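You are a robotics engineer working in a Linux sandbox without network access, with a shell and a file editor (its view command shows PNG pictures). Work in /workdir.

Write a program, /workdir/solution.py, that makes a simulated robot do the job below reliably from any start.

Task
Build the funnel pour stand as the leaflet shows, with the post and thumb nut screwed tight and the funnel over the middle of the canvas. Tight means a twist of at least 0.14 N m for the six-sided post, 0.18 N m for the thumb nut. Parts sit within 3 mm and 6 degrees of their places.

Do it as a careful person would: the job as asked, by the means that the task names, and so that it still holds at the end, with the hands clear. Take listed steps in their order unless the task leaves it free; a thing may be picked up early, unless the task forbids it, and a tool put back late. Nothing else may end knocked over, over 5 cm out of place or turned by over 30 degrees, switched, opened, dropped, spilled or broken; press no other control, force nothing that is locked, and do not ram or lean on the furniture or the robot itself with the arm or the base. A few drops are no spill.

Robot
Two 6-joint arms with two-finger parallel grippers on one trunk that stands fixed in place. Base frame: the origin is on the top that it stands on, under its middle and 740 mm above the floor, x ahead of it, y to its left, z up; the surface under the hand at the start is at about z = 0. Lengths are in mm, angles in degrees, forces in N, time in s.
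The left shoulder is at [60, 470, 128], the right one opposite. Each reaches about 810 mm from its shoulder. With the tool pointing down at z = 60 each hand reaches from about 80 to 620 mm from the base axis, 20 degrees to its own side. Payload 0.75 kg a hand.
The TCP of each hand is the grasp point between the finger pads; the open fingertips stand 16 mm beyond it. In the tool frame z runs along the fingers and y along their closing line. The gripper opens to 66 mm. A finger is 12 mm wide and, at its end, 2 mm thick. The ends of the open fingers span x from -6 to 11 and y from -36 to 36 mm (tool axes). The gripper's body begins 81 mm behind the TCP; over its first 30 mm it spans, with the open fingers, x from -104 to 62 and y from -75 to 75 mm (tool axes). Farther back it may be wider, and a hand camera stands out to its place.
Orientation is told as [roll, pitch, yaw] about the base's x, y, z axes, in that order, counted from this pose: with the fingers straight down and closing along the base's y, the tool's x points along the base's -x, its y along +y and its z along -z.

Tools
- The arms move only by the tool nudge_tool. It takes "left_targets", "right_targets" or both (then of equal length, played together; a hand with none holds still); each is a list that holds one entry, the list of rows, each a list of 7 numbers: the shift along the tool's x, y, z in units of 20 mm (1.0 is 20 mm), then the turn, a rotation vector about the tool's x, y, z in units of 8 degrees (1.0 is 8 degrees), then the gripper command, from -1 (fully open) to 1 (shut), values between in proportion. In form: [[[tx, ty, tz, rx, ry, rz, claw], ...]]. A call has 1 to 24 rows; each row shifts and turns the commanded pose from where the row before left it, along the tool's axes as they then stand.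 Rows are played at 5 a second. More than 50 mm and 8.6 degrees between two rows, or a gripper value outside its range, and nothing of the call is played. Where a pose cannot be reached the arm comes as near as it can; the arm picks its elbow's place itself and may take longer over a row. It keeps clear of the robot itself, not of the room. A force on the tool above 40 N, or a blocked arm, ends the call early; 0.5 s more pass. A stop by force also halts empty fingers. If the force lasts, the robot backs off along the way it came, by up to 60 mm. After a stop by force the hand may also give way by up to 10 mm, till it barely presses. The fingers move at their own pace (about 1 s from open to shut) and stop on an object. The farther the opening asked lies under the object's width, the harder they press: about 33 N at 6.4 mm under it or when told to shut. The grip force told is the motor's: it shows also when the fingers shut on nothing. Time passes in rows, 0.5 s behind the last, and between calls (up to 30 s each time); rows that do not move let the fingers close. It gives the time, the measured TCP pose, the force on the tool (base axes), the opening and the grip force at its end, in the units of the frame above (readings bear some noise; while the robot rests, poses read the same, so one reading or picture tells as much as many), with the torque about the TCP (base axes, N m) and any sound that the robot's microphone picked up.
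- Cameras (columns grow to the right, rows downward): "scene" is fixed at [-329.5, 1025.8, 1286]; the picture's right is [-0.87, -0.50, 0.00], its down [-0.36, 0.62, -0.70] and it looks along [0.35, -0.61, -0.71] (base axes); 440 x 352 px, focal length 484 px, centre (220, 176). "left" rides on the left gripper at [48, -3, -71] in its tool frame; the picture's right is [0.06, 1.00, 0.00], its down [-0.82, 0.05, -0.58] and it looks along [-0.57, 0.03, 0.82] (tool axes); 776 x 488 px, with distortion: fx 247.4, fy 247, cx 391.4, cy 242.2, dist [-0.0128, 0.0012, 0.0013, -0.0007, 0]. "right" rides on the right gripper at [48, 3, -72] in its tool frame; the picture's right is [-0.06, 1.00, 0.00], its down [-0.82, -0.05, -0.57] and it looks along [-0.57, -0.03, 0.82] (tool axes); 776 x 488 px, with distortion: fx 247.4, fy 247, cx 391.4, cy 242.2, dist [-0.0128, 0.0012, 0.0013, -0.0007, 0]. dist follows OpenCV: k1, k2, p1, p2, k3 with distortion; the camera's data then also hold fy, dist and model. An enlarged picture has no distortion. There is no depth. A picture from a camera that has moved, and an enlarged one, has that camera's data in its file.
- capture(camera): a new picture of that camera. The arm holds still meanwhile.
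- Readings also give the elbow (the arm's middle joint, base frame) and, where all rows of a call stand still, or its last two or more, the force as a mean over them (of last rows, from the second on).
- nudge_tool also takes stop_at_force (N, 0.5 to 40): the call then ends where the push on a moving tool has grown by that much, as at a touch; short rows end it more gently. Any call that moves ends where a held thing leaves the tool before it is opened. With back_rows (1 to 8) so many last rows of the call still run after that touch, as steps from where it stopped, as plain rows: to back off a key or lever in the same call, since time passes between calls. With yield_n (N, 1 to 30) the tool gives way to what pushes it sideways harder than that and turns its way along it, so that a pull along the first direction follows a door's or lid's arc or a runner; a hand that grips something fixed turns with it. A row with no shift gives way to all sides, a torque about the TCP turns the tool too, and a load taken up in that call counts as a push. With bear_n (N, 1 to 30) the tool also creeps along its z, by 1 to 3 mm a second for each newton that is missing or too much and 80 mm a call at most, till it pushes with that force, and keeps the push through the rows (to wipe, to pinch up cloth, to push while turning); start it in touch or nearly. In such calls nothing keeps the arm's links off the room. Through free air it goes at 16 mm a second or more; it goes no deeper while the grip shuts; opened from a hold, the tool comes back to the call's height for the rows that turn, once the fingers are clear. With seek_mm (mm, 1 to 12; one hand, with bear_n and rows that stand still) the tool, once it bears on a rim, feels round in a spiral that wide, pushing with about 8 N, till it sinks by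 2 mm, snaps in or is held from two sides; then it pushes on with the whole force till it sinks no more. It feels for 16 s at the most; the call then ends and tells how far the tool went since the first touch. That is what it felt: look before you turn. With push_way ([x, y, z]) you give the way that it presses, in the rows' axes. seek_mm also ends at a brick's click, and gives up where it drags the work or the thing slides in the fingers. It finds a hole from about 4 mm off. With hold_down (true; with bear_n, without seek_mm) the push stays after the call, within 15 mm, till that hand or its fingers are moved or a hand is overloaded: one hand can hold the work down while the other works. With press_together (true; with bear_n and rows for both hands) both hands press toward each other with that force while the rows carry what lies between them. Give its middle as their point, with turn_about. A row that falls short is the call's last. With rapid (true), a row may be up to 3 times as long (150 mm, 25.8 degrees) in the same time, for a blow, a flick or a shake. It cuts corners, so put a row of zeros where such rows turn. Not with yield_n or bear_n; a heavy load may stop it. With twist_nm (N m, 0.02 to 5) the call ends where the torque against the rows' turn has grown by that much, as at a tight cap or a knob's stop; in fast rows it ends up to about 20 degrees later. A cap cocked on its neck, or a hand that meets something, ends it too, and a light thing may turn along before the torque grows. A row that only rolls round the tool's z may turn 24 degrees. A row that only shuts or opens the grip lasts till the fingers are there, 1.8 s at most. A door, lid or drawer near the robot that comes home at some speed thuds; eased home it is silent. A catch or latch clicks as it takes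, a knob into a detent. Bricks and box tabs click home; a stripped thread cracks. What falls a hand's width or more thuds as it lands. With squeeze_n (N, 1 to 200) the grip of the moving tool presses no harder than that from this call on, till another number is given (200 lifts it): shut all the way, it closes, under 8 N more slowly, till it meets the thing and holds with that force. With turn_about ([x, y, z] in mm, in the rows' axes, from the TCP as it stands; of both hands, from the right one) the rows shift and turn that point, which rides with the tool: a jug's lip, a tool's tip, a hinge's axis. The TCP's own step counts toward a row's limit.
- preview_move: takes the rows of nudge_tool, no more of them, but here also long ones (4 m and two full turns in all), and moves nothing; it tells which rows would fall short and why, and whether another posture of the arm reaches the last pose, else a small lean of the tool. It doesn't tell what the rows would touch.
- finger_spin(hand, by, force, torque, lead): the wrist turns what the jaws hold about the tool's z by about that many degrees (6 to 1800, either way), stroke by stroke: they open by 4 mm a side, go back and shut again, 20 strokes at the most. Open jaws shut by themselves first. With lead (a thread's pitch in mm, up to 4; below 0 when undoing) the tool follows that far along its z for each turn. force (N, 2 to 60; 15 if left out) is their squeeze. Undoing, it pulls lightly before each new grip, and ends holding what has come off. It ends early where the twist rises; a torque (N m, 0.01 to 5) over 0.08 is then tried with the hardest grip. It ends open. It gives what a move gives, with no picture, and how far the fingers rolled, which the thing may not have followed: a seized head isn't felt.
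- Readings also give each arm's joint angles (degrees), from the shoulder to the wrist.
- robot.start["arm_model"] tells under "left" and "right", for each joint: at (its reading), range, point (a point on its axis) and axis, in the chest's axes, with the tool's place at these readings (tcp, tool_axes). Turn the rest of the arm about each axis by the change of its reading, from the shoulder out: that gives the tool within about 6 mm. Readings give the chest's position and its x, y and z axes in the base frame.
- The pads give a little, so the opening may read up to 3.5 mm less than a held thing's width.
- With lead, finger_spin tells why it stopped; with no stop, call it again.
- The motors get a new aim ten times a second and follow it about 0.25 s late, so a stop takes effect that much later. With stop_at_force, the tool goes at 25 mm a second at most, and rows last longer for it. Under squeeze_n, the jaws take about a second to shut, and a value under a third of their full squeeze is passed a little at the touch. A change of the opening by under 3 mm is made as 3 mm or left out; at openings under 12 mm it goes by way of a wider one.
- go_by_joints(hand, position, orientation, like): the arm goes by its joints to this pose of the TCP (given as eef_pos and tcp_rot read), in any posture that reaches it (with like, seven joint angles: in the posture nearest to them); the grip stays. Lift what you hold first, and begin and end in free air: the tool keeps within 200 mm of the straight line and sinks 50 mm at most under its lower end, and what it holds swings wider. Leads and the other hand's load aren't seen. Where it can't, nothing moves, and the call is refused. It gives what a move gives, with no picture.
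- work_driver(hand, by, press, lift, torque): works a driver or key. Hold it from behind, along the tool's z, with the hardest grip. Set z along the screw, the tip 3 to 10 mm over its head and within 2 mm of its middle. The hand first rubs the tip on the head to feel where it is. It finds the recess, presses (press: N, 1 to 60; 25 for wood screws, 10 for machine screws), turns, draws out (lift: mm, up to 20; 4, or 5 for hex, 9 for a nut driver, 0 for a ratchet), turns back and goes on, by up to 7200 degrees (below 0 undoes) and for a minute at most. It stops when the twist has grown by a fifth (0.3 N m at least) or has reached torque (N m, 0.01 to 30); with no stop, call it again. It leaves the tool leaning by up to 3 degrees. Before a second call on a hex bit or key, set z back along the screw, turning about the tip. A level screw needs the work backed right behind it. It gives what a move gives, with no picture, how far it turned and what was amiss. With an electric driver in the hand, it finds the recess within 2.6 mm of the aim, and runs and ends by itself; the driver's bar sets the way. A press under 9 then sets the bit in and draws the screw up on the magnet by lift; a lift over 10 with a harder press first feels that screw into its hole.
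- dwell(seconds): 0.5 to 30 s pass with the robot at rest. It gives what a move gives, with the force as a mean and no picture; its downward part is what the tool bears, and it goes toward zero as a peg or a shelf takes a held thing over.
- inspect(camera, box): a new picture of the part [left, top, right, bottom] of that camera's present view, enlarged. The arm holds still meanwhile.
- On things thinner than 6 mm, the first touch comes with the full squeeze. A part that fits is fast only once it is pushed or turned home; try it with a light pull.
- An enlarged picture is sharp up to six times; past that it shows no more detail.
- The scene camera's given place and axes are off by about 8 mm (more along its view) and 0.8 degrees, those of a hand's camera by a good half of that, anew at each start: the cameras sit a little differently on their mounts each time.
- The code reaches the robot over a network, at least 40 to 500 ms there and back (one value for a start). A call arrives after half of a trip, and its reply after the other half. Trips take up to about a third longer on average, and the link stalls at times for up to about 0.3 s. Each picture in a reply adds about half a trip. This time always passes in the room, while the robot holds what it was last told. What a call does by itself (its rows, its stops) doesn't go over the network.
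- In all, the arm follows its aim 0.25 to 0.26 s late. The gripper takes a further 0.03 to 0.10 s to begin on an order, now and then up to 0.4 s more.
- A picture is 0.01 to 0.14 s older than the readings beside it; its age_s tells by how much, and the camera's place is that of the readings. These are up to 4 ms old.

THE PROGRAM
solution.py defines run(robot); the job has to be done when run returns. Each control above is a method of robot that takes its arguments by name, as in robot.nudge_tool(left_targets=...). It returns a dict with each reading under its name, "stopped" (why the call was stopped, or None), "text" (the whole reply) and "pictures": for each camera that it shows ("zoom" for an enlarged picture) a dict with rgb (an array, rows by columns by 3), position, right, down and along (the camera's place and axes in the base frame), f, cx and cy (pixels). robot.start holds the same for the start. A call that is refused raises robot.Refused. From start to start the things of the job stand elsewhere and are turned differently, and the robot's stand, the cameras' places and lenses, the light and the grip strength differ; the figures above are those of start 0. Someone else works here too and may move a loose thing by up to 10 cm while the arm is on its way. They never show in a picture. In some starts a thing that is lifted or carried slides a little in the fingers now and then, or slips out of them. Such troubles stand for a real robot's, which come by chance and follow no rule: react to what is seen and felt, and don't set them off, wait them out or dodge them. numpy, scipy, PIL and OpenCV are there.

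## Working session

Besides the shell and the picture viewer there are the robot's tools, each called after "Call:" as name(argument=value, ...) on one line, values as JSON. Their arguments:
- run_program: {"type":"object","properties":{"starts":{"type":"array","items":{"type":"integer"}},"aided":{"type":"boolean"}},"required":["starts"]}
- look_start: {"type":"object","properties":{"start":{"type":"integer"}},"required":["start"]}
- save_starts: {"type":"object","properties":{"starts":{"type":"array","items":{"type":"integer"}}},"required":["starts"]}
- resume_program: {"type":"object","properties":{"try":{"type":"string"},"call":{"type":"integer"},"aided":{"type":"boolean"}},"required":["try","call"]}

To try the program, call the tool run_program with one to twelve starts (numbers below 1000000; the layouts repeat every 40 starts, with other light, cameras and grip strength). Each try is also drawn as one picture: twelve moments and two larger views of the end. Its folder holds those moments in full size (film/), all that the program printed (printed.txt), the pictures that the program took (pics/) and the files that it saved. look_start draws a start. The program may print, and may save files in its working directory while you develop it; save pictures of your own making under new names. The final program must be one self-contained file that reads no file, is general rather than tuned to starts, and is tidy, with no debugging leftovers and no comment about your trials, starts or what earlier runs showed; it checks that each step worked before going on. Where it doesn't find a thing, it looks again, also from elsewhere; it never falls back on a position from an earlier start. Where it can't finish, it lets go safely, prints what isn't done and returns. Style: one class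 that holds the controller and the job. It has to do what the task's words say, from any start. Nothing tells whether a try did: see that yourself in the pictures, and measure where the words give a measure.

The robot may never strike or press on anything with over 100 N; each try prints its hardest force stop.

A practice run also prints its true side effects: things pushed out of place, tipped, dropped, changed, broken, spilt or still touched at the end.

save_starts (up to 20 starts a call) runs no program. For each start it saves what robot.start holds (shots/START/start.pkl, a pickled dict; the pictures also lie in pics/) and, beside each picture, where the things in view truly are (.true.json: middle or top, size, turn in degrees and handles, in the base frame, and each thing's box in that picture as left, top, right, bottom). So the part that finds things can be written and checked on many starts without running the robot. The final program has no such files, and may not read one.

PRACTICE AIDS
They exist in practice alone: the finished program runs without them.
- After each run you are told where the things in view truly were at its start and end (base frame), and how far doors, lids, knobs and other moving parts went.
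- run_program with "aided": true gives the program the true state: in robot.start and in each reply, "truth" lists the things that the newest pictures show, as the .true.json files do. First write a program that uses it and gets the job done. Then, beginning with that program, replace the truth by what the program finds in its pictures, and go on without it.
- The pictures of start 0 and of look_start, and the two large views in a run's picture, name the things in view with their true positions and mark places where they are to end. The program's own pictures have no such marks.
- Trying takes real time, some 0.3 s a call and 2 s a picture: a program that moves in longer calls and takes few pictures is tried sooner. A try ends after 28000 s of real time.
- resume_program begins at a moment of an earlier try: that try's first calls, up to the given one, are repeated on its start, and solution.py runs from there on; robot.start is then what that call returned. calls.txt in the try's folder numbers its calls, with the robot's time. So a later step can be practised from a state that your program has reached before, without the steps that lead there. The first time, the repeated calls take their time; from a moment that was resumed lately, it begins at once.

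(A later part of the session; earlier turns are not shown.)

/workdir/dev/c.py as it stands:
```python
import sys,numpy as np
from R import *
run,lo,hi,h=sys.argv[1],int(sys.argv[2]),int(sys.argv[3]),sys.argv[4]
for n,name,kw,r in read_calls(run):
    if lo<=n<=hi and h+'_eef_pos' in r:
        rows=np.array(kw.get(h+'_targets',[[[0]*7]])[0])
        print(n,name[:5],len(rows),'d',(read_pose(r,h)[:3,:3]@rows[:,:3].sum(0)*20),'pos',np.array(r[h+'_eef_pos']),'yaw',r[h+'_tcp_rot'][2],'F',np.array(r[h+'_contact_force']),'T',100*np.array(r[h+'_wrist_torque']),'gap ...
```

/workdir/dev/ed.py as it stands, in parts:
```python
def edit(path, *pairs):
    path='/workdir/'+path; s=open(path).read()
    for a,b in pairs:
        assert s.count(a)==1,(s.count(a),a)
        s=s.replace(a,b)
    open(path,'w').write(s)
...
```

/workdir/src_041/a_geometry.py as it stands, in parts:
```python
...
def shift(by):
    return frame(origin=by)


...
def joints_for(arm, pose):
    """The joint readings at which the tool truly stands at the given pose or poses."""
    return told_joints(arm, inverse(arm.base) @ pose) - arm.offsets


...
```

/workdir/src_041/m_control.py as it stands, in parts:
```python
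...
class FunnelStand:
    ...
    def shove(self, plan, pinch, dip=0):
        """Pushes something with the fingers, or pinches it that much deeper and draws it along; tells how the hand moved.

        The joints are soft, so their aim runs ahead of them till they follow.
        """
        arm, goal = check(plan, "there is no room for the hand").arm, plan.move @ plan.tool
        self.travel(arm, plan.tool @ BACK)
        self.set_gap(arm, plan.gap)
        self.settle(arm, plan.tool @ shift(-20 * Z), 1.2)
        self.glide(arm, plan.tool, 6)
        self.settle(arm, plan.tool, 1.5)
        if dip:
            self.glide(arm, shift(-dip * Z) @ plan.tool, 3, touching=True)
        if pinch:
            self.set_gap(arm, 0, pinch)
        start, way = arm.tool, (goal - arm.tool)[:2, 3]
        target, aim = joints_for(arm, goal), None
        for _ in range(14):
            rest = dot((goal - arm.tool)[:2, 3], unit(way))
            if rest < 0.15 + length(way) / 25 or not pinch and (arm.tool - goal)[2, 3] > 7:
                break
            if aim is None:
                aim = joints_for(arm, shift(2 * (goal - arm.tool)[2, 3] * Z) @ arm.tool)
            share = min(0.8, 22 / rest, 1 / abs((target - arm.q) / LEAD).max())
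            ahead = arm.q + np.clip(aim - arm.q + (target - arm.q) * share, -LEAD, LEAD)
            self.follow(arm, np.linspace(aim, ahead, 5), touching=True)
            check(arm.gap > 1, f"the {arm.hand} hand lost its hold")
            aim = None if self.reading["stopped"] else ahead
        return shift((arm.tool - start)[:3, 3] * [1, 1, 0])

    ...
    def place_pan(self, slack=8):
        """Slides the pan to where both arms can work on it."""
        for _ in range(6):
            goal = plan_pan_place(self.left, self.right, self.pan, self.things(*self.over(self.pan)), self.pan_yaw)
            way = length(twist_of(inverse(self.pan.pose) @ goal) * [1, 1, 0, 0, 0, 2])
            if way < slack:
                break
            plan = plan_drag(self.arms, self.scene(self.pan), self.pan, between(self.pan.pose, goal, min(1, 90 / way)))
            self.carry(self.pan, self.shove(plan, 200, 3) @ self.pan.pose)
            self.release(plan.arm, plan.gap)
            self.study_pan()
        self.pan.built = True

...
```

```bash
cd /workdir; grep -n "^LEAD" src_035/m_control.py src_033/m_control.py src/m_control.py; sed -n '/def shove/,/def free_hands/p' src_035/m_control.py; sed -n '/def plan_shove/,/^def plan_push/p' src/f_plan.py; sed -n '/def plan_pan_place/,/^def /p' src/f_plan.py; grep -A8 "place_pan" runs/03[5]*/out.txt runs/039*/out.txt runs/041*/out.txt | grep -h "= .*from" | cut -c1-150
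```

```text
src_035/m_control.py:14:LEAD = np.array([9, 4, 4, 3, 3, 3])
src_033/m_control.py:14:LEAD = np.array([9, 4, 4, 3, 3, 3])
src/m_control.py:15:LEAD = np.array([9, 4, 4, 3, 3, 3])
    def shove(self, plan, pinch, dip=0):
        """Pushes something with the fingers, or pinches it that much deeper and draws it along; tells how the hand moved.

        The joints are soft, so their aim runs ahead of them till they follow.
        """
        arm, goal = check(plan, "there is no room for the hand").arm, plan.move @ plan.tool
        self.travel(arm, plan.tool @ BACK)
        self.set_gap(arm, plan.gap)
        self.settle(arm, plan.tool @ shift(-20 * Z), 1.2)
        self.glide(arm, plan.tool, 6)
        self.settle(arm, plan.tool, 1.5)
        if dip:
            self.glide(arm, shift(-dip * Z) @ plan.tool, 3, touching=True)
        if pinch:
            self.set_gap(arm, 0, pinch)
        start, way = arm.tool, (goal - arm.tool)[:2, 3]
        target, aim = joints_for(arm, goal), joints_for(arm, shift(2 * dip * Z) @ start)
        for _ in range(14):
            rest = dot((goal - arm.tool)[:2, 3], unit(way))
            if rest < 0.15 + length(way) / 25:
                break
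            ahead = arm.q + np.clip(aim - arm.q + (target - arm.q) * min(0.8, 22 / rest), -LEAD, LEAD)
            self.follow(arm, np.linspace(aim, ahead, 5), touching=True)
            check(arm.gap > 1, f"the {arm.hand} hand lost its hold")
            aim = arm.q if self.reading["stopped"] else ahead
        return shift((arm.tool - start)[:3, 3] * [1, 1, 0])

    def free_hands(self):
def plan_shove(arms, scene, tools, move, gap, costs=0):
    """The arm, and the one of these tool poses, from which the move (in the base frame) is easiest to make."""
    costs = costs + (lean_of(tools) / 25) ** 2 + [strain(arm, tools, tools @ BACK, move @ tools) for arm in arms]
    best, _ = cheapest(costs, lambda _, k: crowding(scene, gap, tools[k], tools[k] @ BACK, move @ tools[k]))
    return best and Record(arm=arms[best[0]], tool=tools[best[1]], move=move, gap=gap)


def pan_strain(left, right, poses):
    """How hard the pins, the stud and the canvas's middle are to work at, for each place of the pan."""
    def beyond(points, centre, limit, sign=1):
        places = (poses[..., None, :2, :2] @ np.atleast_2d(points)[:, :2, None])[..., 0] + poses[..., None, :2, 3]
        return np.maximum(sign * (length(places - centre[:2]) - limit), 0).max(-1)

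    return ((beyond(STUD, right.shoulder, 485) / 15) ** 2 + (beyond(MIDDLE, right.shoulder, 525) / 30) ** 2
            + (beyond(PINS, left.shoulder, 555) / 30) ** 2
            + (beyond(PINS, np.zeros(2), 155, -1) / 15) ** 2 + (beyond(STUD, np.zeros(2), 190, -1) / 10) ** 2)


def plan_pan_place(left, right, pan, things, yaw):
    """The place, on a free straight way and turned little from that yaw, at which both arms can do their work best."""
    low = np.vstack([ROBOT] + [apply(thing.pose, thing.skin) for thing in things])
    low = low[(low[:, 2] < 25) & (length(low - pan.pose[:3, 3]) < 420)]
    moves = grid(steps(-240, 60, 5), steps(-80, 80, 4), steps(-20, 20, 5)).reshape(-1, 3)
    poses = shift(moves * [1, 1, 0]) @ pan.pose @ turn(Z, moves[:, 2])

    def room(pose):
        return abs(apply(inverse(pose), low)[:, :2]).max(1).min() - 110

    def extra(k):
        way = length(moves[k] * [1, 1, 2])
        for share in (1, 0.5, 0.25, 0.75, 0.1):
            if room(between(pan.pose, poses[k], share)) < min(10, now + share * way / 8 - 1):
                return np.inf
        return 0

    now = room(pan.pose)
    costs = (pan_strain(left, right, poses) + length(moves * [1, 1, 4]) / 80 + 0.5 * moves.any(1)
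             + np.maximum(abs(wrap(heading(poses[:, :3, 0]) - yaw)) - 20, 0) ** 2)
    return poses[cheapest(costs, extra)[0]]


def plan_drag(arms, scene, pan, goal):
    """The best pinch on the rim for sliding the pan to the goal: where the force has to act, and pulling if it can."""
    side, along, spin, lean = grid(steps(0, 270, 90), steps(-90, 90, 10), (0, 180), steps(-30, 30, 15)).reshape(-1, 4).T
    tips = turn(Z, side) @ shift(np.c_[along, np.full(len(side), 108.5), 12.5 + abs(lean) / 12])
    tools, move = pan.pose @ tips @ turn(Z, spin) @ turn(Y, lean) @ DOWN @ shift(-13.5 * Z), goal @ inverse(pan.pose)
    twist, spots = twist_of(inverse(pan.pose) @ goal), tips[:, :2, 3]
    way = unit(twist[:2])
    aside = spots @ [way[1], -way[0]] - 85 ** 2 * twist[5] * RAD / max(length(twist[:2]), 5)
    costs = (aside / 15) ** 2 + 1.5 * (spots @ way < 0) + 99 * (length((move @ tools)[:, :2, 3]) < 145)
    return plan_shove(arms, scene, tools, move, 24, costs)


def standing_out(pose, goal):
    """How far each side of the canvas stands out from the goal, at two points."""
    return np.array([apply(inverse(goal @ side) @ pose @ side, [-30 * Y, 30 * Y])[:, 0] for side in SIDES])


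def plan_push(arms, scene, side, start, beyond):
def plan_pan_place(left, right, pan, things, yaw):
    """The place, on a free straight way and turned little from that yaw, at which both arms can do their work best."""
    low = np.vstack([ROBOT] + [apply(thing.pose, thing.skin) for thing in things])
    low = low[(low[:, 2] < 25) & (length(low - pan.pose[:3, 3]) < 420)]
    moves = grid(steps(-240, 60, 5), steps(-80, 80, 4), steps(-20, 20, 5)).reshape(-1, 3)
    poses = shift(moves * [1, 1, 0]) @ pan.pose @ turn(Z, moves[:, 2])

    def room(pose):
        return abs(apply(inverse(pose), low)[:, :2]).max(1).min() - 110

    def extra(k):
        way = length(moves[k] * [1, 1, 2])
        for share in (1, 0.5, 0.25, 0.75, 0.1):
            if room(between(pan.pose, poses[k], share)) < min(10, now + share * way / 8 - 1):
                return np.inf
        return 0

    now = room(pan.pose)
    costs = (pan_strain(left, right, poses) + length(moves * [1, 1, 4]) / 80 + 0.5 * moves.any(1)
             + np.maximum(abs(wrap(heading(poses[:, :3, 0]) - yaw)) - 20, 0) ** 2)
    return poses[cheapest(costs, extra)[0]]


def plan_drag(arms, scene, pan, goal):
runs/035_start54/out.txt-#73     = left from [243.5 -10.2  26. ] lean 0>-90 by [-89.6  -8.3   0. ] got [-90.4  -6.7   0. ] 
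runs/035_start54/out.txt-#94     = left from [371.3  17.9  25.9] lean 0>-73 by [-58.9 -25.6   0. ] got [-64.1 -27.3   0. ] 
runs/035_start55/out.txt-#74     = left from [408.4  -2.3  26.8] lean 15>-92 by [-93.7 -43.6   0. ] got [-93.4 -42.    0. ] 
runs/035_start55/out.txt-#92     = right from [136.4  85.3  26.1] lean 0>76 by [-10.9 -11.9  -0.1] got [-10.1 -15.3   0. ] 
runs/035_start57/out.txt-#70     = right from [ 299.5 -154.9   26. ] lean 0>-174 by [-63.7  15.8   0. ] got [-65.5  16.8   0. ] 
runs/035_start59/out.txt-#73     = left from [266.8  30.9  26. ] lean 0>-87 by [-87.9 -19.1   0. ] got [-92.6 -20.6   0. ] 
runs/035_start59/out.txt-#95     = left from [388.5  50.4  26.4] lean 0>-1 by [-55.  -8.  -0.] got [-57.   -8.7   0. ] 
runs/035_start60/out.txt-#73     = left from [425.6  31.1  26.8] lean 15>-96 by [-90.6  -4.3   0. ] got [-91.3  -5.7   0. ] 
runs/035_start60/out.txt-#94     = right from [325.5 -21.6  25.3] lean 0>-126 by [-25.   4.   0.] got [-29.8   5.7   0. ] 
runs/035_start61/out.txt-#77     = right from [442.4 -76.2  26. ] lean 0>96 by [-93.   -3.1   0. ] got [-99.6  -0.8   0. ] 
runs/035_start61/out.txt-#95     = right from [341.7 -79.3  24.8] lean 0>128 by [-34.6  -1.   -0. ] got [-37.8  -1.6   0. ] 
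runs/035_start62/out.txt-#72     = right from [ 402.  -102.1   26. ] lean 0>92 by [-98.5  -2.5   0. ] got [-98.3  -1.3   0. ] 
runs/039_start68/out.txt-#75     = right from [276.7 -54.6  26. ] lean 0>-88 by [-90.1   8.1   0. ] got [-88.8   8.4   0. ] 
runs/039_start68/out.txt-#97     = left from [200.2  22.5  25.4] lean 0>38 by [-35.  32.  -0.] got [-34.3  31.5   0. ] 
runs/039_start69/out.txt-#71     = right from [224.2  -9.2  26. ] lean 0>82 by [-82.8 -34.4   0. ] got [-79.1 -35.1   0. ] 
runs/039_start69/out.txt-#93     = right from [362.3 -19.5  25.1] lean 0>151 by [-56.    9.4   0. ] got [-59.5   7.8   0. ] 
runs/039_start70/out.txt-#79     = left from [241.3  37.4  26. ] lean 0>-89 by [-84.7 -30.    0. ] got [-58.8 -24.6   0. ] 
runs/039_start71/out.txt-#80     = left from [431.3  24.2  26.8] lean 15>-83 by [-86.  -29.9   0. ] got [-30.9   4.1   0. ] 
runs/039_start72/out.txt-#80     = right from [203.7  57.2  26. ] lean 0>81 by [-43.   19.4   0. ] got [-18.1  14.8   0. ] 
runs/039_start73/out.txt-#77     = left from [258.5 -36.1  26. ] lean 0>-91 by [-82.9  35.2   0. ] got [-79.3  33.7   0. ] 
runs/041_start72/out.txt-#70     = left from [204.3  57.2  26. ] lean 0>-99 by [-43.   19.4   0. ] got [-41.1  20.5   0. ] 
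runs/041_start74/out.txt-#78     = left from [243.8  -9.3  26. ] lean 0>-90 by [-90.2   1.8   0. ] got [-64.6   6.8   0. ] 
runs/041_start75/out.txt-#72     = right from [251.9  10.9  26. ] lean 0>91 by [-87.9 -19.2   0. ] got [-85.3 -20.3   0. ] 
runs/041_start75/out.txt-#100    = left from [383.5  18.6  25.2] lean 0>-96 by [-80.  -8.  -0.] got [-68.9  -1.8  -0. ] 
runs/041_start77/out.txt-#82     = right from [230.1 -41.5  26. ] lean 0>93 by [-75.6  50.1   0. ] got [-43.6  42.9   0. ] 
runs/041_start77/out.txt-#104    = right from [390.5 -71.3  26.7] lean 0>-74 by [-78.6  -5.6   0. ] got [-77.5  -4.9   0. ] 
runs/041_start78/out.txt-#69     = right from [369.7 -57.   26. ] lean 0>-90 by [13.8 27.7  0. ] got [16.4 25.5 -0. ] 
runs/041_start88/out.txt-#81     = right from [243.5  -0.1  26. ] lean 0>86 by [-77.    2.6   0. ] got [-82.3   2.2   0. ] 
```

```bash
cd /workdir/dev; python3 c.py 035_start54 62 74 left; python3 c.py 039_start71 64 82 left; grep -c "was blocked" ../runs/038*/out.txt ../runs/032*/out.txt; sed -n '/def joint_slack/,/^def /p' ../src/*.py
```

```text
62 nudge 2 d [ 0.   1.7 10.8] pos [244.3  -0.8  43.5] yaw -86.1 F [  7.8 -20.2  -1.6] T [29. 25.  3.] gap 24.5 
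63 nudge 4 d [ -1.    2.3 -31.8] pos [244.9  -0.8  27.2] yaw -86.0 F [0.4 0.1 4.7] T [25. 26.  0.] gap 24.5 
64 nudge 3 d [-1.1 -0.4 -4.4] pos [244.9  -1.1  24.8] yaw -86.0 F [ 0.9 -1.5  9.2] T [41. -4.  0.] gap 24.5 
65 nudge 2 d [0. 0. 0.] pos [244.1  -2.1  24.9] yaw -86.0 F [ 0.8 -3.3  8.4] T [44.  7. -3.] gap 3.7 
66 nudge 5 d [-21.2  -6.2  22.1] pos [243.2   0.1  24.8] yaw -86.0 F [ 13.7 -17.1 -11.9] T [-46.   8. -18.] gap 3.7 
67 nudge 5 d [-22.2  -3.4  -0.4] pos [239.6   3.3  24.9] yaw -86.2 F [ 16.5 -14.3  -8.9] T [-28.  -2. -45.] gap 3.7 
68 nudge 5 d [-21.8  -3.6  -0.5] pos [227.2   3.8  25.3] yaw -86.4 F [ 20.8 -18.9  -7.3] T [ 52.  16. -30.] gap 3.7 
69 nudge 5 d [-21.8  -4.2  -0.6] pos [212.2   0.6  25.8] yaw -86.2 F [ 20.  -18.   -9.2] T [ 29.  14. -26.] gap 3.7 
70 nudge 5 d [-21.7  -3.8  -0.8] pos [194.8  -2.3  26.3] yaw -86.1 F [ 19.9 -17.1 -11. ] T [  9.  10. -14.] gap 3.7 
71 nudge 5 d [-21.7  -3.7  -1.2] pos [180.8  -4.9  26.5] yaw -86.2 F [ 23.2 -16.3  -7. ] T [ 14. -19.   5.] gap 3.7 
72 nudge 5 d [-17.1  -2.7  -1.4] pos [163.4  -7.9  27.1] yaw -87.0 F [ 17.1  -5.5 -11. ] T [ -9. -18.  20.] gap 3.7 
73 nudge 5 d [ -6.1   1.3 -12.7] pos [154.8  -8.9  27.5] yaw -87.7 F [15.7  6.8  3.2] T [ -8. -15.  44.] gap 3.7 
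74 nudge 3 d [63.5 16.9  1.5] pos [155.2 -10.   27.3] yaw -87.2 F [-1.2  2.   2.6] T [-19. -19.   4.] gap 3.7 
64 nudge 2 d [-1.7 -0.1 -0.8] pos [428.3  21.3  24.6] yaw -85.2 F [ 12.5 -12.5  -1.4] T [11. 23.  0.] gap 24.2 
65 nudge 3 d [ -2.    2.7 -20.8] pos [428.4  21.6  24.5] yaw -85.1 F [ 5.6 -3.6 13.4] T [ 43.  43. -23.] gap 24.6 
66 nudge 2 d [0. 0. 0.] pos [427.2  20.1  24.8] yaw -85.1 F [-1.1  3.3 10.8] T [ 9.  9. -4.] gap 3.8 
67 nudge 5 d [-19.2 -11.1  17.9] pos [425.8  21.7  24.7] yaw -85.0 F [ 23.5 -18.4  -2.7] T [32. 29. -5.] gap 3.8 
68 nudge 5 d [-20.9  -9.3  -0.7] pos [423.6  24.4  24.7] yaw -84.5 F [ 26.3 -15.9  -5.3] T [-9.  0. 11.] gap 3.8 
69 nudge 5 d [-19.9  -9.9  -0.7] pos [416.2  27.2  24.5] yaw -83.9 F [ 27.5 -13.3  -3. ] T [16. 27. 28.] gap 3.8 
70 nudge 5 d [-19.9 -10.5  -0.7] pos [408.6  24.8  24.4] yaw -84.9 F [22.9 -7.7 -3.8] T [-28.  -2.  33.] gap 3.8 
71 nudge 5 d [-18.  -10.3  -0.8] pos [406.   23.9  25.1] yaw -84.7 F [-0.8  0.5  0.5] T [34. 19.  0.] gap 3.8 stopped in row 4 (left hand): the arm was blocked; the commanded pose is now the measured one
72 nudge 5 d [-19.4 -13.5   7.6] pos [405.8  23.9  24.9] yaw -84.8 F [ 13.3 -10.4  -5.6] T [17.  0. 19.] gap 3.8 
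73 nudge 5 d [-20.3 -10.2  -1. ] pos [405.5  24.3  24.8] yaw -84.9 F [ 24.2 -17.2  -6. ] T [17. 34. 21.] gap 3.8 
74 nudge 5 d [-19.4 -11.1  -0.9] pos [400.5  25.8  24.8] yaw -84.9 F [20.8 -6.8 -6.6] T [-25. -20.  42.] gap 3.8 
75 nudge 5 d [-19.4 -11.5  -5.8] pos [396.3  24.4  25.1] yaw -84.8 F [-3.8  2.3 -1. ] T [31. 22.  6.] gap 3.8 stopped in row 5 (left hand): the arm was blocked; the commanded pose is now the measured one
76 nudge 5 d [-19.7 -13.8   1.5] pos [396.3  24.4  25. ] yaw -84.7 F [ 9.1 -4.2 -1.5] T [27. -1. 22.] gap 3.8 
77 nudge 5 d [-19.9 -11.2  -6.7] pos [396.3  24.5  24.8] yaw -84.8 F [10.3  2.1  2.9] T [ 0. 16. 38.] gap 3.8 
78 nudge 5 d [-18.6 -12.7  -0.5] pos [396.2  24.5  24.6] yaw -85.3 F [20.9 -4.6  5.1] T [43.  9. 39.] gap 3.8 
79 nudge 5 d [-18.9 -12.2  -5.4] pos [396.2  24.4  25.1] yaw -84.9 F [ 3.7 -6.1  0.3] T [31. 25.  5.] gap 3.8 stopped in row 5 (left hand): the arm was blocked; the commanded pose is now the measured one
80 nudge 5 d [-21.3 -11.8  -8.6] pos [396.3  24.5  24.9] yaw -84.8 F [ 9.  -1.8  9.2] T [49. 21. 14.] gap 3.8 
81 nudge 2 d [18.5 13.2  3.3] pos [396.3  24.4  25.1] yaw -84.7 F [-4.   6.7  3.4] T [-2. -5.  6.] gap 3.8 
82 nudge 2 d [0. 0. 0.] pos [395.9  24.2  24.8] yaw -85.5 F [-0.3  0.7  4.6] T [23. 21. -7.] gap 32.8 
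../runs/038_start63/out.txt:1
../runs/038_start65/out.txt:5
../runs/038_start66/out.txt:2
../runs/038_start67/out.txt:0
../runs/032_start0/out.txt:0
../runs/032_start1/out.txt:0
../runs/032_start18/out.txt:0
../runs/032_start24/out.txt:0
../runs/032_start36/out.txt:0
../runs/032_start39/out.txt:2
def joint_slack(arm, q):
    """How far each joint's aim leads it for the arm's weight, and at most for its friction."""
    load = length(link_poses(arm, q)[3][..., :2, 3] - arm.shoulder[:2])[..., None] / 480
    return (load * [0, -1.1, 0, 0, 0, 0] + [0, 0, -0.45, 0, 0, 0],
            load * [0, 0.75, 0, 0, 0, 0] + [0.12, 0, 0.26, 0.1, 0.18, 0.15])


def leeway(arm, q):
```

```bash
cd /workdir/dev; for r in 039_start70 039_start71 039_start72 039_start73 041_start77 038_start65; do echo $r; sed -n '/STEP 2/,/STEP 3/p' ../runs/$r/out.txt | grep -v "shove\|STEP\|place_pan\|track_pan" | cut -c1-110; done
```

```text
039_start70
#57     plan_pan_place [184.3  21.    0. ] t0 h-84 
#72       STOP stopped in row 4 (left hand): the arm was blocked; the commanded pose is now the measured 
#76       STOP stopped in row 5 (left hand): the arm was blocked; the commanded pose is now the measured 
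#79     = left from [241.3  37.4  26. ] lean 0>-89 by [-84.7 -30.    0. ] got [-58.8 -24.6   0. ] 
#86     plan_pan_place [184.4  22.8   0.5] t0 h-87 
#103    = left from [396.6  76.5  26.7] lean 0>49 by [-87.  -23.2   0. ] got [-86.6 -23.5   0. ] 
#110    plan_pan_place [187.9  22.9  -0.2] t0 h-87 
#128    = left from [304.6  71.6  25.8] lean 0>-66 by [-10.  -4.   0.] got [-11.3  -4.4   0. ] 
#135    plan_pan_place [186.3  23.3  -0. ] t0 h-88 
039_start71
#57     plan_pan_place [199.2 -16.9   0. ] t0 h-93 
#71       STOP stopped in row 4 (left hand): the arm was blocked; the commanded pose is now the measured 
#75       STOP stopped in row 5 (left hand): the arm was blocked; the commanded pose is now the measured 
#79       STOP stopped in row 5 (left hand): the arm was blocked; the commanded pose is now the measured 
#80     = left from [431.3  24.2  26.8] lean 15>-83 by [-86.  -29.9   0. ] got [-30.9   4.1   0. ] 
#88     plan_pan_place [198.9 -18.8  -0.2] t0 h-92 
#102      STOP stopped in row 5 (left hand): the arm was blocked; the commanded pose is now the measured 
#108    = left from [401.1  25.3  26. ] lean 0>-32 by [-83.4 -41.8   0. ] got [-73.8 -35.    0. ] 
#116    plan_pan_place [199.1 -14.7   0.2] t0 h-95 
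#131    = right from [327.6 -20.5  26.1] lean 0>93 by [-21.3 -13.4  -0. ] got [-23.1 -14.5   0. ] 
#139    plan_pan_place [192.7 -13.4   0.4] t0 h-95 
039_start72
#57     plan_pan_place [263.1 -11.1   0. ] t0 h176 
#71       STOP stopped in row 4 (right hand): the arm was blocked; the commanded pose is now the measured
#75       STOP stopped in row 5 (right hand): the arm was blocked; the commanded pose is now the measured
#79       STOP stopped in row 5 (right hand): the arm was blocked; the commanded pose is now the measured
#80     = right from [203.7  57.2  26. ] lean 0>81 by [-43.   19.4   0. ] got [-18.1  14.8   0. ] 
#87     plan_pan_place [267.2 -11.   -0.4] t0 h177 
#100    = left from [187.   80.7  26.3] lean 0>131 by [-23.7   3.3  -0. ] got [-25.1   4.2   0. ] 
#108    plan_pan_place [263.3 -13.   -0.8] t0 h176 
039_start73
#57     plan_pan_place [227.  -17.9   0. ] t0 h-111 
#77       STOP stopped in row 5 (left hand): the arm was blocked; the commanded pose is now the measured 
#77     = left from [258.5 -36.1  26. ] lean 0>-91 by [-82.9  35.2   0. ] got [-79.3  33.7   0. ] 
#85     plan_pan_place [222.1 -19.4  -0.6] t0 h-108 
#94       STOP stopped in row 5 (right hand): the force on the tool passed its limit at 40 N (the reading
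#99     = right from [394.5 -35.3  25. ] lean 0>171 by [-69.4 -18.4   0. ] got [-66.  -19.8   0. ] 
#107    plan_pan_place [221.8 -17.8  -0.5] t0 h-109 
041_start77
#57     plan_pan_place [219.5 -19.8   0. ] t0 h-107 
#76       STOP stopped in row 5 (right hand): the arm was blocked; the commanded pose is now the measured
#82     = right from [230.1 -41.5  26. ] lean 0>93 by [-75.6  50.1   0. ] got [-43.6  42.9   0. ] 
#89     plan_pan_place [215.5 -19.    0.6] t0 h-106 
#104    = right from [390.5 -71.3  26.7] lean 0>-74 by [-78.6  -5.6   0. ] got [-77.5  -4.9   0. ] 
#111    plan_pan_place [214.9 -20.    0.6] t0 h-105 
038_start65
#57     plan_pan_place [202.6 -14.4   0. ] t0 h-96 
#73       STOP stopped in row 5 (left hand): the arm was blocked; the commanded pose is now the measured 
#79       STOP stopped in row 5 (left hand): the arm was blocked; the commanded pose is now the measured 
#80     = left from [253.7 -12.4  26. ] lean 0>-91 by [-89.9  -5.8   0. ] got [-74.3  -2.9   0. ] 
#87     plan_pan_place [198.8 -12.4  -0.3] t0 h-97 
#99       STOP stopped in row 5 (left hand): the arm was blocked; the commanded pose is now the measured 
#104      STOP stopped in row 5 (left hand): the arm was blocked; the commanded pose is now the measured 
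#108      STOP stopped in row 5 (left hand): the arm was blocked; the commanded pose is now the measured 
#108    = left from [397.8  20.8  25.6] lean 0>-102 by [-87. -25.   0.] got [-55.3  -8.6   0. ] 
#116    plan_pan_place [203.6 -22.1  -0.7] t0 h-92 
#131    = left from [345.1  73.7  25.3] lean 0>-69 by [-30. -20.   0.] got [-30.8 -21.3   0. ] 
#139    plan_pan_place [199.5 -25.6  -0.6] t0 h-92 
```

```bash
cd /workdir/dev; python3 - <<'E'
from ed import *
M='src/m_control.py'
edit(M,('aim = joints_for(arm, shift(2 * (goal - arm.tool)[2, 3] * Z) @ arm.tool)','aim = joints_for(arm, shift(2 * (dip or (goal - arm.tool)[2, 3]) * Z) @ arm.tool)'),
('''        for _ in range(6):
            goal = plan_pan_place''','''        for _ in range(9):
            goal = plan_pan_place'''))
E
cd ..; cat src/a_geometry.py src/b_shapes.py
```

```text
"""Builds the funnel pour stand with two arms, guided by the hand cameras.

Lengths are in mm, angles in degrees, forces in N. A pose is a 4 x 4 matrix.
"""
from functools import cache
from types import SimpleNamespace as Record

import cv2
import numpy as np
from scipy import ndimage
from scipy.spatial import ConvexHull, cKDTree
from scipy.spatial.transform import Rotation

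X, Y, Z = np.eye(3)
STAR = np.r_[np.eye(3), -np.eye(3)]
RAD = np.pi / 180


# ---------------------------------------------------------------- rigid motions

def length(v):
    return np.linalg.norm(v, axis=-1)


def unit(v):
    v = np.asarray(v, float)
    return v / np.maximum(length(v), 1e-12)[..., None]


def dot(a, b):
    return np.einsum("...i,...i->...", a, b)


def angle(a, b):
    return np.arccos(np.clip(dot(unit(a), unit(b)), -1, 1)) / RAD


def wrap(degrees, period=360):
    return (degrees + period / 2) % period - period / 2


def heading(v):
    return np.arctan2(v[..., 1], v[..., 0]) / RAD


def ramp(value, low, high):
    return np.clip((value - low) / (high - low), 0, 1)


def frame(axes=np.eye(3), origin=(0, 0, 0)):
    axes, origin = np.asarray(axes, float), np.asarray(origin, float)
    pose = np.zeros(np.broadcast_shapes(axes.shape[:-2], origin.shape[:-1]) + (4, 4))
    pose[..., :3, :3], pose[..., :3, 3], pose[..., 3, 3] = axes, origin, 1
    return pose


def shift(by):
    return frame(origin=by)


def turn(axis, degrees):
    """The rotation about an axis through the origin; one for each angle given."""
    cross = np.cross(np.eye(3), unit(axis))
    a = np.asarray(degrees, float)[..., None, None] * RAD
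    return frame(np.eye(3) + np.sin(a) * cross + (1 - np.cos(a)) * cross @ cross)


def turn_about(point, axis, degrees):
    return shift(point) @ turn(axis, degrees) @ shift(-np.asarray(point))


def swing(a, b):
    """The least rotation that takes direction a to direction b."""
    return turn(np.cross(a, b), angle(a, b))


def motion(twist):
    """The pose given by a shift and a rotation vector."""
    return shift(twist[:3]) @ turn(twist[3:], length(twist[3:]))


def twist_of(pose):
    return np.r_[pose[:3, 3], Rotation.from_matrix(pose[:3, :3]).as_rotvec(degrees=True)]


def inverse(pose):
    axes = np.swapaxes(pose[..., :3, :3], -1, -2)
    return frame(axes, -(axes @ pose[..., :3, 3:])[..., 0])


def apply(pose, points):
    return np.asarray(points, float) @ pose[:3, :3].T + pose[:3, 3]


def between(a, b, share):
    """The pose that lies the given share of the way from a to b."""
    return a @ motion(twist_of(inverse(a) @ b) * share)


def twists(pose):
    """Columns: what unit shifts along, and turns about, the pose's axes are in the base frame."""
    axes, origin = pose[:3, :3], pose[:3, 3]
    return np.block([[axes, np.cross(origin, axes.T).T * RAD], [np.zeros((3, 3)), axes * RAD]])


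def steps(low, high, size):
    return np.arange(low, high + size / 2, size)


def grid(*axes):
    return np.stack(np.meshgrid(*axes, indexing="ij"), -1)


# ---------------------------------------------------------------- arms

DOWN = turn(Y, 180)
JOINTS = [0, 1, 3, 4, 5, 6]
ERROR_SPREAD = np.repeat([2.5, 2.5, 5, 0.3, 1.5, 0.5], 3) + 7 * (np.arange(18) == 14)


def read_pose(reply, hand):
    axes = Rotation.from_euler("xyz", reply[hand + "_tcp_rot"], degrees=True).as_matrix()
    return frame(axes, reply[hand + "_eef_pos"]) @ DOWN


def camera_pose(picture):
    axes = np.array([picture["right"], picture["down"], picture["along"]]).T
    return frame(Rotation.from_matrix(axes).as_matrix(), picture["position"])


def camera_lens(picture):
    return Record(size=np.array(picture["rgb"].shape[1::-1]), centre=np.array([picture["cx"], picture["cy"]]),
                  focus=np.array([picture["f"], picture.get("fy", picture["f"])]), dist=picture.get("dist", np.zeros(5)))


def make_arm(start, hand):
    """An arm's measures, its errors (none known yet) and its state."""
    model, picture = start["arm_model"][hand], start["pictures"][hand]
    _, shoulder, elbow, _, wrist, _ = np.array(model["point"])[JOINTS]
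    tcp, upper = np.array(model["tcp"]), elbow - shoulder
    sense = np.array([1, 1, 1, 1, 1, 1] if model["axis"][0][2] > 0 else [-1, 1, 1, -1, 1, -1])
    arm = Record(
        hand=hand, side=np.sign(shoulder[1]), shoulder=shoulder + start["chest position"],
        links=length(np.array([upper, wrist - elbow, tcp - wrist])),
        crank=np.arctan2(length(upper[:2]), upper[2]) / RAD - model["at"][1],
        limits=np.sort(np.array(model["range"])[JOINTS] * sense[:, None]),
        told_mount=inverse(read_pose(start, hand)) @ camera_pose(picture), lens=camera_lens(picture),
        tint=np.zeros(3), play=np.zeros(6), claw=-1.0, parked=False, held=None, grip=None, width=0, source=None)
    set_errors(arm, np.zeros(18))
    return arm


def set_errors(arm, errors):
    """Six joint offsets, the twist of the arm's foot and the twist of its camera on the mount."""
    arm.errors, arm.offsets = errors, errors[:6]
    arm.base = shift(arm.shoulder) @ motion(errors[6:12]) @ shift(-arm.shoulder)
    arm.mount = arm.told_mount @ motion(errors[12:])


def link_poses(arm, q):
    """The frames of the six joints and of the tool, for the angles q."""
    q = np.moveaxis(np.asarray(q, float), -1, 0)
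    waist = shift(arm.shoulder) @ turn(Z, q[0])
    upper = waist @ turn(Y, q[1] + arm.crank)
    fore = upper @ shift(arm.links[0] * Z) @ turn(Y, q[2] - arm.crank)
    roll = fore @ shift(arm.links[1] * Z) @ turn(Z, q[3])
    wrist = roll @ turn(Y, q[4])
    flange = wrist @ turn(Z, q[5])
    return waist, upper, fore, roll, wrist, flange, flange @ shift(arm.links[2] * Z)


def told_tool(arm, q):
    return link_poses(arm, q)[-1]


def told_joints(arm, pose):
    """The joint angles at which the tool reads the given pose or poses."""
    upper, fore, hand = arm.links
    wrist = pose[..., :3, 3] - hand * pose[..., :3, 2] - arm.shoulder
    span = length(wrist)
    bend = np.arccos(np.clip((span ** 2 - upper ** 2 - fore ** 2) / (2 * upper * fore), -1, 1))
    lean = (np.arctan2(length(wrist[..., :2]), wrist[..., 2])
            - np.arctan2(fore * np.sin(bend), upper + fore * np.cos(bend)))
    rest = turn(Y, -(lean + bend) / RAD) @ turn(Z, -heading(wrist)) @ pose
    return np.stack([heading(wrist), lean / RAD - arm.crank, bend / RAD + arm.crank, heading(rest[..., :3, 2]),
                     angle(rest[..., :3, 2], Z), heading(rest[..., 2, :3] * [-1, 1, 1])], -1)


def true_tool(arm, q):
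    return arm.base @ told_tool(arm, q + arm.offsets)


def joints_for(arm, pose):
    """The joint readings at which the tool truly stands at the given pose or poses."""
    return told_joints(arm, inverse(arm.base) @ pose) - arm.offsets


def joint_slack(arm, q):
    """How far each joint's aim leads it for the arm's weight, and at most for its friction."""
    load = length(link_poses(arm, q)[3][..., :2, 3] - arm.shoulder[:2])[..., None] / 480
    return (load * [0, -1.1, 0, 0, 0, 0] + [0, 0, -0.45, 0, 0, 0],
            load * [0, 0.75, 0, 0, 0, 0] + [0.12, 0, 0.26, 0.1, 0.18, 0.15])


def leeway(arm, q):
    """Degrees left before a joint's limit, the stretched elbow or the straight wrist."""
    bend = np.minimum(q[..., 2], q[..., 2] + arm.offsets[2]) - arm.crank
    ends = np.minimum(q - arm.limits[:, 0], arm.limits[:, 1] - q).min(-1)
    return np.minimum(ends, np.minimum(bend - 15, q[..., 4] - 10))


def tool_pose(point, yaw=0, lean=0, toward=0):
    """The tool turned by yaw from its home, then leant so that its tips point toward a heading."""
    return shift(point) @ turn(turn(Z, toward)[:3, 1], -lean) @ turn(Z, yaw) @ DOWN


# ---------------------------------------------------------------- shapes

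def solid(corners, faces):
    """A closed triangle mesh with its creases, ready for outlines and lines of sight."""
    corners, faces = np.asarray(corners, float), np.asarray(faces)
    a, b, c = corners[faces.T]
    normals = np.cross(b - a, c - a)
    real = length(normals) > 1e-9
    faces, normals = faces[real], unit(normals[real])
    sharing = {}
    for number, face in enumerate(faces):
        for k in range(3):
            sharing.setdefault(tuple(sorted((face[k], face[k - 1]))), []).append(number)
    ends, sides = (np.array(x) for x in zip(*sharing.items()))
    fold = angle(*normals[sides.T])
    middle = (corners.min(0) + corners.max(0)) / 2
    return Record(corners=corners, faces=faces, normals=normals, a=a[real], ab=(b - a)[real], ac=(c - a)[real],
                  ends=corners[ends[fold > 0.3]], sides=sides[fold > 0.3], sharp=fold[fold > 0.3] > 35,
                  middle=middle, radius=length(corners - middle).max())


def lathe(profile, sides=36, phase=0):
    """The solid swept about z by a profile of (radius, height), listed from the bottom outward and up."""
    around = turn(Z, phase + np.arange(sides) * 360 / sides)[:, :3, 0]
    corners, rings = [], []
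    for radius, height in profile:
        rings.append(len(corners) + np.arange(sides) * (radius > 0))
        corners += list(radius * around + height * Z) if radius else [height * Z]
    faces = []
    for low, high in zip(rings, rings[1:] + rings[:int(profile[0][0] > 0)]):
        faces += list(zip(low, np.roll(low, -1), np.roll(high, -1))) + list(zip(low, np.roll(high, -1), high))
    return solid(corners, faces)


def rod(radius, low, high, sides=36, phase=0):
    return lathe([(0, low), (radius, low), (radius, high), (0, high)], sides, phase)


def tube(inner, outer, low, high):
    return lathe([(inner, low), (outer, low), (outer, high), (inner, high)])


def hull(points):
    points = np.asarray(points, float)
    skin = ConvexHull(points)
    a, b, c = points[skin.simplices.T]
    outward = dot(np.cross(b - a, c - a), skin.equations[:, :3]) > 0
    return solid(points, np.where(outward[:, None], skin.simplices, skin.simplices[:, ::-1]))


def block(x, y, z):
    return hull(grid(x, y, z).reshape(-1, 3))


def moved(shape, pose):
    return solid(apply(pose, shape.corners), shape.faces)


def joined(*shapes):
    firsts = np.cumsum([0] + [len(s.corners) for s in shapes])
    return solid(np.vstack([s.corners for s in shapes]), np.vstack([s.faces + n for s, n in zip(shapes, firsts)]))


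def resting(shape, pose):
    """The pose, shifted so that the shape rests on the level 0 with its middle over the origin."""
    return shift(-apply(pose, shape.middle) * [1, 1, 0] - apply(pose, shape.corners)[:, 2].min() * Z) @ pose


def hides(shape, eye, points):
    """Which points lie behind the shape, seen from the eye; all in the shape's frame."""
    rays, hidden, to_middle = points - eye, np.zeros(len(points), bool), shape.middle - eye
    spans = length(rays)
    along = np.clip(rays @ to_middle / spans, 0, spans)
    near = np.flatnonzero(along * (along - 2 * rays @ to_middle / spans) + to_middle @ to_middle < shape.radius ** 2)
    if len(near):
        front = dot(shape.normals, eye - shape.a) > 0
        origin, ab, ac = eye - shape.a[front], shape.ab[front], shape.ac[front]
        planes = np.array([np.cross(ac, ab).T, np.cross(ac, origin).T, np.cross(origin, ab).T], np.float32)
        height = -dot(origin, planes[0].T).astype(np.float32)
        for some in np.array_split(near, 1 + len(near) // 1000):
            scale, u, v = rays[some].astype(np.float32) @ planes
            hidden[some] = ((np.minimum(u, v) > -1e-5 * scale) & (u + v < (1 + 1e-5) * scale)
                            & (height < scale * (1 - 0.3 / spans[some, None]).astype(np.float32))).any(1)
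    return hidden


def visible_edges(shape, eye, spacing):
    """Points on the edges in sight, the way across each edge, and whether it is on the silhouette."""
    front = (dot(shape.normals, eye - shape.a) > 0)[shape.sides]
    limb = front[:, 0] != front[:, 1]
    used = np.flatnonzero(limb | front[:, 0] & shape.sharp)
    first, last = shape.ends[used, 0], shape.ends[used, 1]
    run = np.r_[0, np.cumsum(length(last - first))]
    at = np.arange(spacing / 2, run[-1], spacing)
    edge = np.searchsorted(run, at) - 1
    along = unit(last - first)[edge]
    points = first[edge] + along * (at - run[edge])[:, None]
    across = unit(np.cross(along, points - eye))
    across *= np.where(dot(across, shape.normals[shape.sides[used[edge]]].sum(1)) < 0, -1, 1)[:, None]
    limb = limb[used[edge]]
    seen = ~hides(shape, eye, points + 0.05 * across * limb[:, None])
    points, across, limb = points[seen], across[seen], limb[seen]
    return points, across, limb & ~hides(shape, eye, eye + 9 * (points + 0.7 * across - eye))


def skin_points(shape, spacing=4):
    """Points that cover the shape's surface about that far apart."""
    points = []
    for a, ab, ac in zip(shape.a, shape.ab, shape.ac):
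        u, v = grid(*(np.linspace(0, 1, 2 + int(length(side) / spacing * 1.5)) for side in (ab, ac))).reshape(-1, 2).T
        points.append((a + u[:, None] * ab + v[:, None] * ac)[u + v < 1.001])
    points = np.vstack(points)
    return points[np.unique(np.round(points / spacing), axis=0, return_index=True)[1]]
```

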